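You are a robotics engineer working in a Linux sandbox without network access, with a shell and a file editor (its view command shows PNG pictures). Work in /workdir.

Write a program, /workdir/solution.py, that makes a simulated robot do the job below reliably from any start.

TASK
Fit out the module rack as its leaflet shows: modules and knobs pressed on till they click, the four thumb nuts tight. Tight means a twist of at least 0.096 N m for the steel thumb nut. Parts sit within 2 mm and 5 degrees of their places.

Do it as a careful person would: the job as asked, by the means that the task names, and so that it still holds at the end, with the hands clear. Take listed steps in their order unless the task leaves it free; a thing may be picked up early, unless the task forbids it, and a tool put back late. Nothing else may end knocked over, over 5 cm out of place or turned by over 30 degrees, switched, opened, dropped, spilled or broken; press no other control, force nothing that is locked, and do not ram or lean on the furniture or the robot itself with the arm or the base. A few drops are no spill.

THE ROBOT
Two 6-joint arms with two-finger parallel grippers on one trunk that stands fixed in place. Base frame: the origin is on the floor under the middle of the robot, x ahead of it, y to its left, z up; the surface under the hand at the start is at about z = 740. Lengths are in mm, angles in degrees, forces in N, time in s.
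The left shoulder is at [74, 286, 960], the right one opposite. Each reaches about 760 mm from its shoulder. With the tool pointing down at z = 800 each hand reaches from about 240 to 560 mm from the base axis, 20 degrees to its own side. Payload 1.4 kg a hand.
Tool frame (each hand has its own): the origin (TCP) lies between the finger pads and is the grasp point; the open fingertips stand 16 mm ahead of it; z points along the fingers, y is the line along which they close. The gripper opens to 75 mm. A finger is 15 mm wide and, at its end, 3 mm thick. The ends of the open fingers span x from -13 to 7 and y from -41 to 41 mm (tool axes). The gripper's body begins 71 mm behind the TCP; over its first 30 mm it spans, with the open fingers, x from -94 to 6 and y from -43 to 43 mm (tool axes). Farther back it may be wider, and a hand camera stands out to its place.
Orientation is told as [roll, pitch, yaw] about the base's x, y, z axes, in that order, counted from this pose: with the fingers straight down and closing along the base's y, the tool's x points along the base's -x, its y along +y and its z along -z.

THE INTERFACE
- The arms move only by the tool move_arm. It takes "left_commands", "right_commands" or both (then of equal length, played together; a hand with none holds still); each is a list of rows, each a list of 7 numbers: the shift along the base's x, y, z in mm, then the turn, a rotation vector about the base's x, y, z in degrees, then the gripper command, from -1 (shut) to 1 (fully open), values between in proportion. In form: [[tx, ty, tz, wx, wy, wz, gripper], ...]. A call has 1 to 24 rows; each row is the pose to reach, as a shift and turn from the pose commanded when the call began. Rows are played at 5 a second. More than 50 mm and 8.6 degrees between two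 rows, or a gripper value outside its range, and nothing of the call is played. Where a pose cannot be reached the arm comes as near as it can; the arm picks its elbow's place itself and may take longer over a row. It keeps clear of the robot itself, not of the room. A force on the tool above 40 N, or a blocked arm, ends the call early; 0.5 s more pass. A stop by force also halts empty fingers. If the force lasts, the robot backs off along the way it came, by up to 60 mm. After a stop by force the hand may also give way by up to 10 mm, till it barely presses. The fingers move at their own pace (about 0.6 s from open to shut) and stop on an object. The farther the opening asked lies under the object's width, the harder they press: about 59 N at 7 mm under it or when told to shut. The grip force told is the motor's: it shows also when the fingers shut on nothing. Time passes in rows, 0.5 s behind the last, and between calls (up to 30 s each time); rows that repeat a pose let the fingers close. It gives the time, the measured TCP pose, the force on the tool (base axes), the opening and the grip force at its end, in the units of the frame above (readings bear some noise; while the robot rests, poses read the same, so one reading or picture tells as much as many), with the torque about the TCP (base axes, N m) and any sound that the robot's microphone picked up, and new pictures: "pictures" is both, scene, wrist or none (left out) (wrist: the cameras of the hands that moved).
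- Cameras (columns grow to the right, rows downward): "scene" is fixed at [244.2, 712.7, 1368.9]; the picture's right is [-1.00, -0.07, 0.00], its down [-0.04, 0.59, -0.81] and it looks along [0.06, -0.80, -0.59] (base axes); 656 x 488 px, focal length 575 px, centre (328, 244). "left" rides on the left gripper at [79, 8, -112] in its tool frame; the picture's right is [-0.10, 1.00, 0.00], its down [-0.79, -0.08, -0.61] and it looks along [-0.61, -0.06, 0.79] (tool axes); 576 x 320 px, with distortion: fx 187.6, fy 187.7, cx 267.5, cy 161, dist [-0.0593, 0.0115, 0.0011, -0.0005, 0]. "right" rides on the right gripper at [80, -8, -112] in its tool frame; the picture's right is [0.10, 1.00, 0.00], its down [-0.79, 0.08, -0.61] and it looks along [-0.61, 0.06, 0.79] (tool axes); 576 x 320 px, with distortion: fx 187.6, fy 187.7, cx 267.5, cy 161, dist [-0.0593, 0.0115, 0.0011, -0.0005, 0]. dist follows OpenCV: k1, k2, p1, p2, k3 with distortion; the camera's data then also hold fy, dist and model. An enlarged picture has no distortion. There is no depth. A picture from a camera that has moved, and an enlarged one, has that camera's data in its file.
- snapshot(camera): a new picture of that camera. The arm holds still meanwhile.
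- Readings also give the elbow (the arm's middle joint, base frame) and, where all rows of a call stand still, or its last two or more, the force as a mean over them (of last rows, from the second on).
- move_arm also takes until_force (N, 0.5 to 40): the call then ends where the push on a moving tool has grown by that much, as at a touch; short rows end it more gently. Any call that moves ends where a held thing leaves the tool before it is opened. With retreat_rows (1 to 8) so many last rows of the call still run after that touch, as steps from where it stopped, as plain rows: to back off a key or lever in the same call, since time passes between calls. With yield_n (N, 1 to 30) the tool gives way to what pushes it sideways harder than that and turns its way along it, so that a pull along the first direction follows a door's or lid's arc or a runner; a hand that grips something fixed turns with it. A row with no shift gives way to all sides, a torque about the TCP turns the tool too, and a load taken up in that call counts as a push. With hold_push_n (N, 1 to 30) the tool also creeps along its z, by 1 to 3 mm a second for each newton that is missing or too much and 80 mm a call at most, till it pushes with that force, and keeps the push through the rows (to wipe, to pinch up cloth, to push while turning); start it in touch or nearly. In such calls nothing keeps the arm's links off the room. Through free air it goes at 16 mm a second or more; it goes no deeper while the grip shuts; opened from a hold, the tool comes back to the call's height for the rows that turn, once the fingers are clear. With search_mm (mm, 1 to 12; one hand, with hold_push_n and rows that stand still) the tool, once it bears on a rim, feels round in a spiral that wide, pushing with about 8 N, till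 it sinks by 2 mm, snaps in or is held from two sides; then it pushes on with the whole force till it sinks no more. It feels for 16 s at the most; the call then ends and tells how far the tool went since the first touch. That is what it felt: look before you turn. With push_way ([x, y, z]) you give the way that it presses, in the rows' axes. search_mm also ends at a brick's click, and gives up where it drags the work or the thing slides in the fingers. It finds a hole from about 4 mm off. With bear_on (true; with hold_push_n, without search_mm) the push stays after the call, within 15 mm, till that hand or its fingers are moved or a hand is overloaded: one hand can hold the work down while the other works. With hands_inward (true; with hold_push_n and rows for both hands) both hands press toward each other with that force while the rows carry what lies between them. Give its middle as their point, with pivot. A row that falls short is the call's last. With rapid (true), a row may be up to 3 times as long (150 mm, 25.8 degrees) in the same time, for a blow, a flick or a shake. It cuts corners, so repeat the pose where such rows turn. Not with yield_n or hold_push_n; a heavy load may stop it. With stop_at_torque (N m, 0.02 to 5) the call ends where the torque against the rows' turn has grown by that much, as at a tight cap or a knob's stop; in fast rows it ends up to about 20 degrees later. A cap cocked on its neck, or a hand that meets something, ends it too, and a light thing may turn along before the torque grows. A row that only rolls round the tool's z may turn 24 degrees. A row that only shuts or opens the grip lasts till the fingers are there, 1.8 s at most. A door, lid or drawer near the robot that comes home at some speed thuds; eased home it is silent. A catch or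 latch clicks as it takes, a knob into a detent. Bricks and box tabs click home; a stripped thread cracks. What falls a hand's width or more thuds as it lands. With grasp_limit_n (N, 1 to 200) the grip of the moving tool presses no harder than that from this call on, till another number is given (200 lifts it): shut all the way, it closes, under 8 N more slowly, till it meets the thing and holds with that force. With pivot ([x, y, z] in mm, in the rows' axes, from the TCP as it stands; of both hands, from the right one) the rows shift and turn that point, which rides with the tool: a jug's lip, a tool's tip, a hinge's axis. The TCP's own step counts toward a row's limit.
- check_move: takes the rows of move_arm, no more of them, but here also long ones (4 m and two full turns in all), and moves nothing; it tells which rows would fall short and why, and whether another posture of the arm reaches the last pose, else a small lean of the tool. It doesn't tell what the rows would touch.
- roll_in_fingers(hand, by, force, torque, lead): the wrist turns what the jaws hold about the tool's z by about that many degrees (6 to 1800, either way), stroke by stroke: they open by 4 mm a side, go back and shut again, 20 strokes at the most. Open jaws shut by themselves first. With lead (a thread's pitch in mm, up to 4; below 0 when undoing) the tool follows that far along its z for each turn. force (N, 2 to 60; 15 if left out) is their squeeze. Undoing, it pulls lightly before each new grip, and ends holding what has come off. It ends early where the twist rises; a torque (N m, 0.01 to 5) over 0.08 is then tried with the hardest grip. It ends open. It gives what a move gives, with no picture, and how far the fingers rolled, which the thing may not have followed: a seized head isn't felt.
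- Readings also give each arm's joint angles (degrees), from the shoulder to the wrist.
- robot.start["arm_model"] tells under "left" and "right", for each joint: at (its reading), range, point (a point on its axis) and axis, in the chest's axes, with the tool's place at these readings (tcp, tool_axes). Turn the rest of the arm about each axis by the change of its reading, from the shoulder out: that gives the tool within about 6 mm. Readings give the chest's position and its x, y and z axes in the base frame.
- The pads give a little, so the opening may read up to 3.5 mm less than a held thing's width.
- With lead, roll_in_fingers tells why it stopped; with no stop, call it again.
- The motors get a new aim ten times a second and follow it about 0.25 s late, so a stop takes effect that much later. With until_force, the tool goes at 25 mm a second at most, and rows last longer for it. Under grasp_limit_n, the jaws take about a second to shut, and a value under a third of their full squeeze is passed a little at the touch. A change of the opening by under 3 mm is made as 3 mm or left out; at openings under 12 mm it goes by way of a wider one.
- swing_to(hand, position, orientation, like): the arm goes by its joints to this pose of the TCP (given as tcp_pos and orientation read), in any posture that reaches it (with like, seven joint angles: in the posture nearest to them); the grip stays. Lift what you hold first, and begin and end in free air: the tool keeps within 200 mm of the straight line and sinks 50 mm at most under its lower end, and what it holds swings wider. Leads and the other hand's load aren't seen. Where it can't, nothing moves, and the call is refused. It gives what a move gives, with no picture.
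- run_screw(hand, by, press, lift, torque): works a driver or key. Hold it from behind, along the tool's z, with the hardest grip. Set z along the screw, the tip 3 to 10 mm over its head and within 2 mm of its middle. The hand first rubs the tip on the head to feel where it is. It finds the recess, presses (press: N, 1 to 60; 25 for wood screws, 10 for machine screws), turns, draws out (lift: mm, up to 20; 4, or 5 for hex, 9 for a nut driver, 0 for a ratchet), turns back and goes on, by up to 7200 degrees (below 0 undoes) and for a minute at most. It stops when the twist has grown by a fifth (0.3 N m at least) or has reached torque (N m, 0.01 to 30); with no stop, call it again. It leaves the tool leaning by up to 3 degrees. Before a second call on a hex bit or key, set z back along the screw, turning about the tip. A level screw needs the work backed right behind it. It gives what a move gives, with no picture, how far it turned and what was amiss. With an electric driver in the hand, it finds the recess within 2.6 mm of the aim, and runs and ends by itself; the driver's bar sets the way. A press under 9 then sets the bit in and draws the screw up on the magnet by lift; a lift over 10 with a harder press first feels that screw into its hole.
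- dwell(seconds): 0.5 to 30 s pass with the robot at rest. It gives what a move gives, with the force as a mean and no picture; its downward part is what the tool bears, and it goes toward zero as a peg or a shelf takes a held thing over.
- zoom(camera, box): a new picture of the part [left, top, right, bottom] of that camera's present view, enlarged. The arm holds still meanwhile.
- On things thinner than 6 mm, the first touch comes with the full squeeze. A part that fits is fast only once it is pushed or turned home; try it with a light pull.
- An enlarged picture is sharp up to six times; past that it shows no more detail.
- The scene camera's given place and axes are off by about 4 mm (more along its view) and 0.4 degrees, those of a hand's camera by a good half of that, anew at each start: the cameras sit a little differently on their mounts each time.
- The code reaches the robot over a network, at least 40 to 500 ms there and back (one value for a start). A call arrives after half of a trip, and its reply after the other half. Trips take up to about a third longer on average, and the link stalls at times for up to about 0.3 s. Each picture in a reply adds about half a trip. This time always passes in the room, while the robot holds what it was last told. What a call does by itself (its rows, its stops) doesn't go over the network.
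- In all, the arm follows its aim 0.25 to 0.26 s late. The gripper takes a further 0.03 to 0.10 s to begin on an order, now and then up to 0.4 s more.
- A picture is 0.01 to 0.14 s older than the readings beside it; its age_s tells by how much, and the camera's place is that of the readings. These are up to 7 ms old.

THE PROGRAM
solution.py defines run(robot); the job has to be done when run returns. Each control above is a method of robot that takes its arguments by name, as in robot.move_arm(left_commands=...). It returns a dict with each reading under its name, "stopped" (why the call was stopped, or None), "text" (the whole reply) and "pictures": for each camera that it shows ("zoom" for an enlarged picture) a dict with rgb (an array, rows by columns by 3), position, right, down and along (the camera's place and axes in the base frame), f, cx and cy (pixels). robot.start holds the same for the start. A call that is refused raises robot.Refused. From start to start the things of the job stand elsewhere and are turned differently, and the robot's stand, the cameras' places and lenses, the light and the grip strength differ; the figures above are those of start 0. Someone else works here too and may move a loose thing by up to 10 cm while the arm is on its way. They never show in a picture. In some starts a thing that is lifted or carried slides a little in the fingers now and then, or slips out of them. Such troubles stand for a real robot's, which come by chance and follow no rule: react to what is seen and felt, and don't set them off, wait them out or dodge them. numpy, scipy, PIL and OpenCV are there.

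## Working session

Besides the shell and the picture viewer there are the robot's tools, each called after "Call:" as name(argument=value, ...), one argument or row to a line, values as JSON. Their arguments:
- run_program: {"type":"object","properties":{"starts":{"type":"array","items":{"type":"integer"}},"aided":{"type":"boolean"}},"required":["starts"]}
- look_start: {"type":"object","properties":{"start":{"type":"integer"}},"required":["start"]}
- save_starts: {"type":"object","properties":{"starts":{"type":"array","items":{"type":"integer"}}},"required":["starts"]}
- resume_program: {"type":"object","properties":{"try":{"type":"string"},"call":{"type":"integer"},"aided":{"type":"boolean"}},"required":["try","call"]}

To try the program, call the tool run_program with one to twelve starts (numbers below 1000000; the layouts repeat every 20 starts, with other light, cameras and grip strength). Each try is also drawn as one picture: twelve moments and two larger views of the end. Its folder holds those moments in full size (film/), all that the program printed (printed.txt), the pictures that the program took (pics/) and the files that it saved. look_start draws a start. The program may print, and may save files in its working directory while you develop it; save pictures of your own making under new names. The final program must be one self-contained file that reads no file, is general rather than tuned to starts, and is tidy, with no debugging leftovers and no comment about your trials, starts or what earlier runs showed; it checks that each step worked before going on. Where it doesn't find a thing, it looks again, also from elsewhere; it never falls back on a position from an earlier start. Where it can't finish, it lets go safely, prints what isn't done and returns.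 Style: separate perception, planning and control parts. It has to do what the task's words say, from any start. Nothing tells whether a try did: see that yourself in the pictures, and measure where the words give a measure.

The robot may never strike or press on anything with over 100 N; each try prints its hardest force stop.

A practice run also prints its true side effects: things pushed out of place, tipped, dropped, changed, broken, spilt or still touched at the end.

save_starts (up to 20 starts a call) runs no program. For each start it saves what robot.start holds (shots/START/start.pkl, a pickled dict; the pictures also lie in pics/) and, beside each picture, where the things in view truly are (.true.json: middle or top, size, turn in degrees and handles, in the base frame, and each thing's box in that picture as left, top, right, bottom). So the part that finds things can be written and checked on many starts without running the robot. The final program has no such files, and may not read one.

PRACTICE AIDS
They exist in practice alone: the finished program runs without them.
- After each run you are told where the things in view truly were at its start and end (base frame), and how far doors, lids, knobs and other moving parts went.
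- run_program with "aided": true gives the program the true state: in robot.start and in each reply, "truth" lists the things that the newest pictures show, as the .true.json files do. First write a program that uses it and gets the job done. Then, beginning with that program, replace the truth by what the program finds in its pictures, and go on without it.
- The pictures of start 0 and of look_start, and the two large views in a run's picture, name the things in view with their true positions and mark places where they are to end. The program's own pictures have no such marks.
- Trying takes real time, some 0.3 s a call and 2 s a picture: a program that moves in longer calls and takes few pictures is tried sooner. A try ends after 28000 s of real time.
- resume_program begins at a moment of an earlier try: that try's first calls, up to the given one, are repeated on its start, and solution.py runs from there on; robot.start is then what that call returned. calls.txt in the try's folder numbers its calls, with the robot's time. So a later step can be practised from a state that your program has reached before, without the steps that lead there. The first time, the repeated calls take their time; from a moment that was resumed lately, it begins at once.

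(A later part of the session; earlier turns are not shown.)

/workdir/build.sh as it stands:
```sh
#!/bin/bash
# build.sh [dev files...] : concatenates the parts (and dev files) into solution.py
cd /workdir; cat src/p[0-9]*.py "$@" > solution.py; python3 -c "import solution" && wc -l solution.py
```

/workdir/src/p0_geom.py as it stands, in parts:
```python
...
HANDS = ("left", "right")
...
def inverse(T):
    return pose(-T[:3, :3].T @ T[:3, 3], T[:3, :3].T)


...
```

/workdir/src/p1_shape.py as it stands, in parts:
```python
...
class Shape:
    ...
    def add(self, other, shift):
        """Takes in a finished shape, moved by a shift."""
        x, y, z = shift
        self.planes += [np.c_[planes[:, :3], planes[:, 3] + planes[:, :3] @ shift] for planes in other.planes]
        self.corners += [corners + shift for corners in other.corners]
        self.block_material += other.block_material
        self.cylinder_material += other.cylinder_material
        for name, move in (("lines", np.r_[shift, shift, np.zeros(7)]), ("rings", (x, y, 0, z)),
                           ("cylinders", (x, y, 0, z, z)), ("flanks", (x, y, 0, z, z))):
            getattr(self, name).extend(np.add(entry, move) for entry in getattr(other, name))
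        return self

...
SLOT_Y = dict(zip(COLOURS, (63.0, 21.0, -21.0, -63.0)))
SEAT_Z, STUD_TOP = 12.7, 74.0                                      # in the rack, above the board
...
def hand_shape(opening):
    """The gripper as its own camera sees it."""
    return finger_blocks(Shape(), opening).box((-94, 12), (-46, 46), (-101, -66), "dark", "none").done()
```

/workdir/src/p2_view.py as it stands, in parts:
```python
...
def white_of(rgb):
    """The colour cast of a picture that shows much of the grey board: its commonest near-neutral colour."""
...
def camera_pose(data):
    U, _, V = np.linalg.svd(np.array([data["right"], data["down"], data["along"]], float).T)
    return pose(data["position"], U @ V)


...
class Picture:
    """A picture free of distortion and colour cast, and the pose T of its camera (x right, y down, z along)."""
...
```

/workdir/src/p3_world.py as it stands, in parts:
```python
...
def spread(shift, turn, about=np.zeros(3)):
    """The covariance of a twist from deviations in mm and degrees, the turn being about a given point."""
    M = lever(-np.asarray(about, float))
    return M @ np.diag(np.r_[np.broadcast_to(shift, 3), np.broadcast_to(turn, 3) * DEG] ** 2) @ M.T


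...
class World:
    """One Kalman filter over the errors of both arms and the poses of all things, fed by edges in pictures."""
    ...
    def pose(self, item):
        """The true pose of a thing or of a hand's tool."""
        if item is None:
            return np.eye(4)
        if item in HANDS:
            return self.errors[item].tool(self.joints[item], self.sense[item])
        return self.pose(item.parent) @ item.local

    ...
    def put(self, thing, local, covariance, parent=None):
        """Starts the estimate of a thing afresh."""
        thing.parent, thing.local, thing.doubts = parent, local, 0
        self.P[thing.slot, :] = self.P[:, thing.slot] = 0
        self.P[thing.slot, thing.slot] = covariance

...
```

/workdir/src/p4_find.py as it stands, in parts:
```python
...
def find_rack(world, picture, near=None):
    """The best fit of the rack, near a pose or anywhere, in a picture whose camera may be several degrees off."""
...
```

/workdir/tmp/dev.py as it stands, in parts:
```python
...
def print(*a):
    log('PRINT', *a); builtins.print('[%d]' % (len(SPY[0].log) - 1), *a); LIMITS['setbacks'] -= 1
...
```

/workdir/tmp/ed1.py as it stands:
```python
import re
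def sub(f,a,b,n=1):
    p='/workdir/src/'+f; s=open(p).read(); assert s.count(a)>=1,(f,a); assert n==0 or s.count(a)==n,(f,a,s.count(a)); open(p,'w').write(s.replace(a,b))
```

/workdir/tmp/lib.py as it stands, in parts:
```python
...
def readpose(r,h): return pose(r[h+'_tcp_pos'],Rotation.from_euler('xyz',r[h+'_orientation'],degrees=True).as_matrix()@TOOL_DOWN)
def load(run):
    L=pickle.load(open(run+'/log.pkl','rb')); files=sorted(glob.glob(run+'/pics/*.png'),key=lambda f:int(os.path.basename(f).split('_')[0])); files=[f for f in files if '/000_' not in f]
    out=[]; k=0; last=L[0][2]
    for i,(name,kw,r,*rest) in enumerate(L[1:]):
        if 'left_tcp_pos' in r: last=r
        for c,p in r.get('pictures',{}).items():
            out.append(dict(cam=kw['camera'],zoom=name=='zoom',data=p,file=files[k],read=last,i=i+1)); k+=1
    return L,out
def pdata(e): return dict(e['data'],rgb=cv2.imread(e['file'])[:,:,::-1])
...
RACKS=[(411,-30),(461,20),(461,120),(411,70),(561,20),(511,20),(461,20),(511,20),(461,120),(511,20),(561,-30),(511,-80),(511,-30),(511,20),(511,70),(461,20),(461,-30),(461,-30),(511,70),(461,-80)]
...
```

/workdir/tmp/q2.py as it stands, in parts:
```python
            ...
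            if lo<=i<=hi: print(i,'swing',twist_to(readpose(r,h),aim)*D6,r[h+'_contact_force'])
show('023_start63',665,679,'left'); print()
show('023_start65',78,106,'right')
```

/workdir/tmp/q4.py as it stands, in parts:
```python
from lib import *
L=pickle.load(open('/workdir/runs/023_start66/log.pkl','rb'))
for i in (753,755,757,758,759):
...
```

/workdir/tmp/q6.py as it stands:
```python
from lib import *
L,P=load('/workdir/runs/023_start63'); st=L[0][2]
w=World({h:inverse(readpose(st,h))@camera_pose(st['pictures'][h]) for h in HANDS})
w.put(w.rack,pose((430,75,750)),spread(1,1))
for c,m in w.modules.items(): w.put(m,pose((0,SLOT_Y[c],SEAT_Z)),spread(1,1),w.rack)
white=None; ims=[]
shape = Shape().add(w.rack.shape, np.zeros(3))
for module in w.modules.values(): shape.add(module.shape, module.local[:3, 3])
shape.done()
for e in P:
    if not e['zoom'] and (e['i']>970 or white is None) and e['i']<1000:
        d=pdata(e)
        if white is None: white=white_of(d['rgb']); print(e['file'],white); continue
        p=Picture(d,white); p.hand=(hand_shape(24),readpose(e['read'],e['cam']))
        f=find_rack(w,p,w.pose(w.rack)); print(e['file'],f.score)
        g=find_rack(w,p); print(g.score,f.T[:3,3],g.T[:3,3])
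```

```bash
cd /workdir/tmp; export OPENBLAS_NUM_THREADS=1; sed -i "s/g=find_rack(w,p); print(g.score,f.T\[:3,3\],g.T\[:3,3\])/ims.append(draw(p,[(shape,f.T)],[0],1.5))/; s/e\['i'\]<1000/e['i']<986/" q6.py; echo "montage(ims,2)" >> q6.py; python3 q6.py >/dev/null; cat ../src/p2_view.py | sed -n 75,215p
```

```text
    def around(self, point, radius, grain=0.0):
        """The part that shows a ball round a point, shrunk till a pixel spans grain mm; None if it is out of view."""
        pixel, depth = self.project(point)
        if depth < 40:
            return None
        half = 12 + 1.3 * radius * self.f / depth
        low, high = np.maximum(pixel - half, 0).astype(int), np.minimum(pixel + half, self.size).astype(int)
        scale = min(1.0, depth / (self.f * grain + 1e-9))
        if (scale * (high - low)).min() < 14:
            return None
        part = copy.copy(self)
        part.image = cv2.resize(self.image[low[1]:high[1], low[0]:high[0]], None, fx=scale, fy=scale,
                                interpolation=cv2.INTER_AREA)
        part.f, part.centre = self.f * scale, (self.centre - low + PIXEL_MIDDLE) * scale - PIXEL_MIDDLE
        return part

    def project(self, points):
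        """Pixels and depths of points."""
        local = (points - self.eye) @ self.T[:3, :3]
        return self.centre + self.f * local[..., :2] / np.maximum(local[..., 2:], 1e-3), local[..., 2]

    def rays(self, pixels):
        pixels = np.asarray(pixels, float)
        flat = (pixels - self.centre) / self.f
        return unit(np.concatenate([flat, np.ones(pixels.shape[:-1] + (1,))], -1) @ self.T[:3, :3].T)

    def on_level(self, pixels, z):
        rays = self.rays(pixels)
        return self.eye + rays * ((z - self.eye[2]) / np.minimum(rays[..., 2:], -1e-3))

    def holds(self, pixels, margin=0.0):
        return ((pixels >= margin) & (pixels <= self.size - 1 - margin)).all(-1)

    def at(self, pixels, image=None):
        pixels = np.asarray(pixels, np.float32)
        return cv2.remap(self.image if image is None else image, pixels[..., 0], pixels[..., 1], cv2.INTER_LINEAR,
                         borderMode=cv2.BORDER_REPLICATE)


def cast(origin, rays, solids):
    """Traces unit rays through (shape, pose) pairs: distance, pair's number, solid's number and material."""
    distance = np.full(len(rays), np.inf)
    owner, part, material = np.full(len(rays), -1), np.full(len(rays), -1), np.zeros(len(rays), int)
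    for k, (shape, T) in enumerate(solids):
        to_middle = carry(T, shape.middle) - origin
        gap = to_middle @ to_middle - shape.radius ** 2
        near = np.flatnonzero(rays @ to_middle > np.sqrt(gap)) if gap > 0 else np.arange(len(rays))
        if len(near):
            t, solid = shape.hits((origin - T[:3, 3]) @ T[:3, :3], rays[near] @ T[:3, :3])
            closer = t < distance[near]
            near, solid = near[closer], solid[closer]
            distance[near], owner[near], part[near], material[near] = t[closer], k, solid, shape.materials[solid]
    return distance, owner, part, material


class Edges:
    """Points on those edges of some solids that a picture should show, and where it does show them."""

    CHOICES = 3

    def __init__(self, picture, solids, wanted, pitch=9.0):
        self.picture = picture
        eye, found = picture.eye, []
        for k in wanted:
            shape, T = solids[k]
            span = max(np.linalg.norm(carry(T, shape.middle) - eye), 0.8 * shape.radius)
            spacing = np.clip(pitch * span / picture.f, shape.radius / 40, shape.radius / 5)
            points, tangents, steps = shape.edge_points(carry(inverse(T), eye), spacing)
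            found.append((carry(T, points), tangents @ T[:3, :3].T, points + steps, np.full(len(points), k)))
        points, tangents, local, owner = (np.concatenate(column) for column in zip(*found))
        pixels, depth = picture.project(points)
        along = picture.project(points + 0.1 * tangents)[0] - pixels
        keep = picture.holds(pixels, 6) & (depth > 30) & (np.linalg.norm(along, axis=1) * depth > 0.02 * picture.f)
        points, local, owner, pixels, along = points[keep], local[keep], owner[keep], pixels[keep], unit(along[keep])
        normal = np.c_[-along[:, 1], along[:, 0]]
        probes = pixels + np.array([0, -2, 2, -5, 5])[:, None, None] * normal
        distance, hit, part, material = (a.reshape(5, -1) for a in
                                         cast(eye, picture.rays(probes.reshape(-1, 2)), solids))
        range_ = np.linalg.norm(points - eye, axis=1)
        shown = (distance[0] > range_ - 0.4) & ~((distance[3:] < range_ - 12) & (hit[3:] != owner)).any(0)
        outline = np.abs(np.minimum(distance[1], 5e3) - np.minimum(distance[2], 5e3)) > 4 + 12 * range_ / picture.f
        crease = (material[1] == material[2]) & ~outline & (hit[1] == hit[2])
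        shown &= ~(crease & (part[1] != part[2]))
        self.local, self.owner, self.normal, self.range = local[shown], owner[shown], normal[shown], range_[shown]
        self.round = np.array([not shape.corners for shape, _ in solids])[self.owner]
        self.trust = np.where(material[1] == material[2], np.where(crease, 0.3, 0.6), 1.0)[shown]
        self.before, self.after = material[1][shown], material[2][shown]
        self.darker_first = 1.0 * (self.before == MATERIAL["dark"]) - (self.after == MATERIAL["dark"])
        self.pixels = picture.project(self.points([T for _, T in solids]))[0]
        self.offset = self.strength = np.zeros((len(self.pixels), self.CHOICES))

    def points(self, poses):
        T = np.asarray(poses)[self.owner]
        return np.einsum("nij,nj->ni", T[:, :3, :3], self.local) + T[:, :3, 3]

    def search(self, reach):
        """Finds the best steps in colour along each normal, judged by the materials that belong on both sides."""
        if len(self.pixels) == 0:
            return self
        widest = int(np.ceil(np.max(reach)))
        across = np.arange(-widest - 4, widest + 5)
        line = self.pixels[:, None] + across[None, :, None] * self.normal[:, None]
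        tangent = np.c_[self.normal[:, 1], -self.normal[:, 0]][:, None]
        profile = sum(self.picture.at(line + k * tangent) for k in (-1.5, -0.5, 0.5, 1.5)) / 4
        width, rows = profile.shape[1] - 6, np.arange(len(line))
        one, two, three = (profile[:, 3 + k:3 + k + width] - profile[:, 3 - k:3 - k + width] for k in (1, 2, 3))
        step = np.linalg.norm(0.55 * one + 0.35 * two + 0.1 * three, axis=2)
        near, far = (profile[:, :width] + profile[:, 1:width + 1]) / 2, (profile[:, 5:-1] + profile[:, 6:]) / 2
        suits = ((0.1 + 0.9 * material_odds(near)[rows, :, self.before])
                 * (0.1 + 0.9 * material_odds(far)[rows, :, self.after]))
        suits *= np.where((far - near).sum(2) * self.darker_first[:, None] < 0, 0.3, 1.0)
        score = (suits * edge_contrast(step, (near + far).mean(2)))[:, 1:-1]
        left, middle, right = step[:, :-2], step[:, 1:-1], step[:, 2:]
        score *= ((middle > left) & (middle >= right) & self.picture.holds(line[:, 4:-4], 2)
                  & (np.abs(across[4:-4]) <= np.reshape(reach, (-1, 1))))
        exact = across[4:-4] + 0.5 * (left - right) / np.minimum(left - 2 * middle + right, -1e-6)
        best = np.argsort(-score, axis=1)[:, :self.CHOICES]
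        self.strength = np.take_along_axis(score, best, 1)
        self.offset = np.where(self.strength > 0, np.take_along_axis(exact, best, 1), 0.0)
        return self

    def compare(self, poses, sigma):
        """For each point: its miss of its likeliest edge in pixels, the weight of that match, and the rate at
        which a twist of its solid moves it across the edge."""
        picture, points = self.picture, self.points(poses)
        pixels, depth = picture.project(points)
        slant = -((pixels - picture.centre) * self.normal).sum(1) / picture.f
        rate = (np.c_[self.normal, slant] * (picture.f / np.maximum(depth, 1))[:, None]) @ picture.T[:3, :3].T
        miss = self.offset - ((pixels - self.pixels) * self.normal).sum(1, keepdims=True)
        odds = self.strength * np.exp(-0.5 * (miss / np.reshape(sigma, (-1, 1))) ** 2)
        total = odds.sum(1)
        frames = np.asarray(poses)[self.owner, :3]
        turning, spin = np.cross(points - frames[..., 3], rate), frames[..., 2] * self.round[:, None]
        turning -= spin * (turning * spin).sum(1, keepdims=True)        # a round thing looks the same however it is spun
        return (odds * miss).sum(1) / (total + 1e-9), total / (total + 0.12), np.c_[rate, turning]

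    def noise(self):
        """The error of a point in pixels. Those of one solid err together, so many count for no more than a few."""
        counts = np.bincount(self.owner, self.trust)[self.owner]
        return np.hypot(0.35, 0.12 * self.picture.f / self.range) * np.sqrt((1 + counts / 25) / self.trust)
```

View /workdir/tmp/a.png

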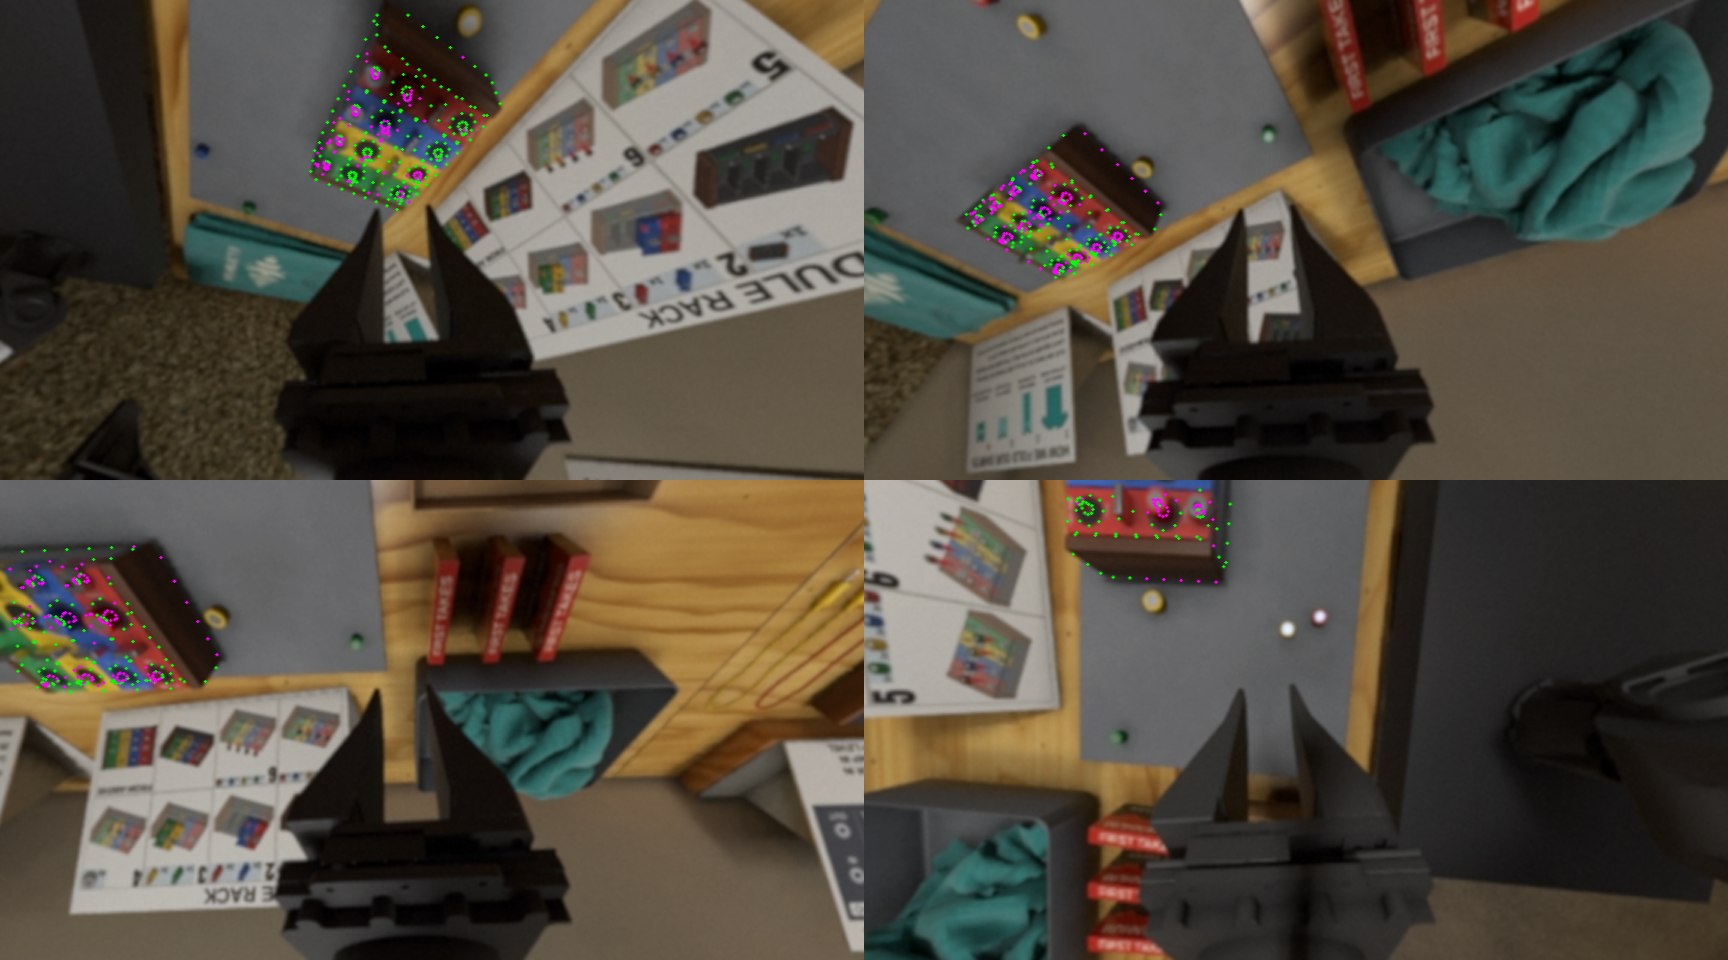

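```bash
cd /workdir/tmp; export OPENBLAS_NUM_THREADS=1; cat > e.py <<'E'
from ed1 import sub
sub('p1_shape.py','''        """Takes in a finished shape, moved by a shift."""
        x, y, z = shift
''','''        """Takes in the blocks of a finished shape, moved by a shift."""
''')
sub('p1_shape.py','''        self.cylinder_material += other.cylinder_material
        for name, move in (("lines", np.r_[shift, shift, np.zeros(7)]), ("rings", (x, y, 0, z)),
                           ("cylinders", (x, y, 0, z, z)), ("flanks", (x, y, 0, z, z))):
            getattr(self, name).extend(np.add(entry, move) for entry in getattr(other, name))
''','''        self.lines += list(other.lines + np.r_[shift, shift, np.zeros(7)])
''')
E
python3 e.py; cat > q6.py <<'E'
from lib import *
for run in ('023_start63','023_start66','023_start65'):
  L,P=load('/workdir/runs/'+run); st=L[0][2]
  w=World({h:inverse(readpose(st,h))@camera_pose(st['pictures'][h]) for h in HANDS})
  w.put(w.rack,pose((*RACKS[int(run[-2:])%20],750)),spread(1,1)); white={}; out=[]
  for e in P:
    if not e['zoom'] and e['i']<1200 and len(out)<18:
        if e['i']>500:
            for c,m in w.modules.items(): w.put(m,pose((0,SLOT_Y[c],SEAT_Z)),spread(1,1),w.rack)
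        d=pdata(e); white.setdefault(e['cam'],white_of(d['rgb']))
        p=Picture(d,white[e['cam']]); p.hand=(hand_shape(24),readpose(e['read'],e['cam']))
        f=find_rack(w,p,w.pose(w.rack)); g=find_rack(w,p); out.append('%d:%.2f/%.2f%s'%(e['i'],f.score,g.score,'*'*int(np.linalg.norm((f.T-g.T)[:3,3])>15)))
  print(*out)
E
python3 q6.py; grep -h "find_rack" ../runs/023_start63/trace.txt | head -9 | cut -c1-60
```

```text
3:0.64/0.64 6:0.69/0.69 9:0.58/0.46 12:0.66/0.67 16:0.65/0.63 19:0.62/0.61 22:0.71/0.70 25:0.70/0.70 978:0.65/0.64 981:0.50/0.49 983:0.56/0.57 985:0.57/0.58 987:0.62/0.61 989:0.56/0.56 991:0.59/0.59 993:0.60/0.60 995:0.52/0.57 997:0.43/0.61
3:0.70/0.70 6:0.67/0.66 9:0.66/0.66 12:0.70/0.70 16:0.69/0.69 19:0.62/0.62 22:0.68/0.68 25:0.64/0.62 1140:0.75/0.75 1143:0.70/0.70 1145:0.75/0.75 1148:0.67/0.67 1150:0.62/0.62 1152:0.69/0.70 1154:0.72/0.72 1158:0.76/0.76 1160:0.75/0.75 1163:0.69/0.66
3:0.70/0.70 6:0.69/0.69 9:0.69/0.70 12:0.68/0.68 16:0.72/0.71 19:0.69/0.68 22:0.64/0.62 25:0.64/0.64
[0]   find_rack False 0.69 [404.3  64.8 748.9] cpu 1.33
[3]   find_rack True 0.61 [395.2 109.4 732.6] cpu 0.20
[6]   find_rack True 0.64 [431.7  68.  752.6] cpu 0.17
[9]   find_rack True 0.59 [436.3  73.3 748.4] cpu 0.20
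[12]   find_rack True 0.64 [433.9  72.6 748.5] cpu 0.18
[16]   find_rack True 0.59 [392.4  35.3 727.5] cpu 0.15
[19]   find_rack True 0.60 [430.8  70.6 746.8] cpu 0.17
[22]   find_rack True 0.70 [435.4  73.7 741.3] cpu 0.19
[25]   find_rack True 0.67 [436.7  76.3 748.8] cpu 0.18
```

```bash
cd /workdir; export OPENBLAS_NUM_THREADS=1; ./build.sh tmp/dev.py; rm -rf runs/02[01]_start*/pics/*.json; df -h /workdir | tail -1
```

```text
2714 solution.py
/dev/vda        252G  2.9G   79G   4% /
```

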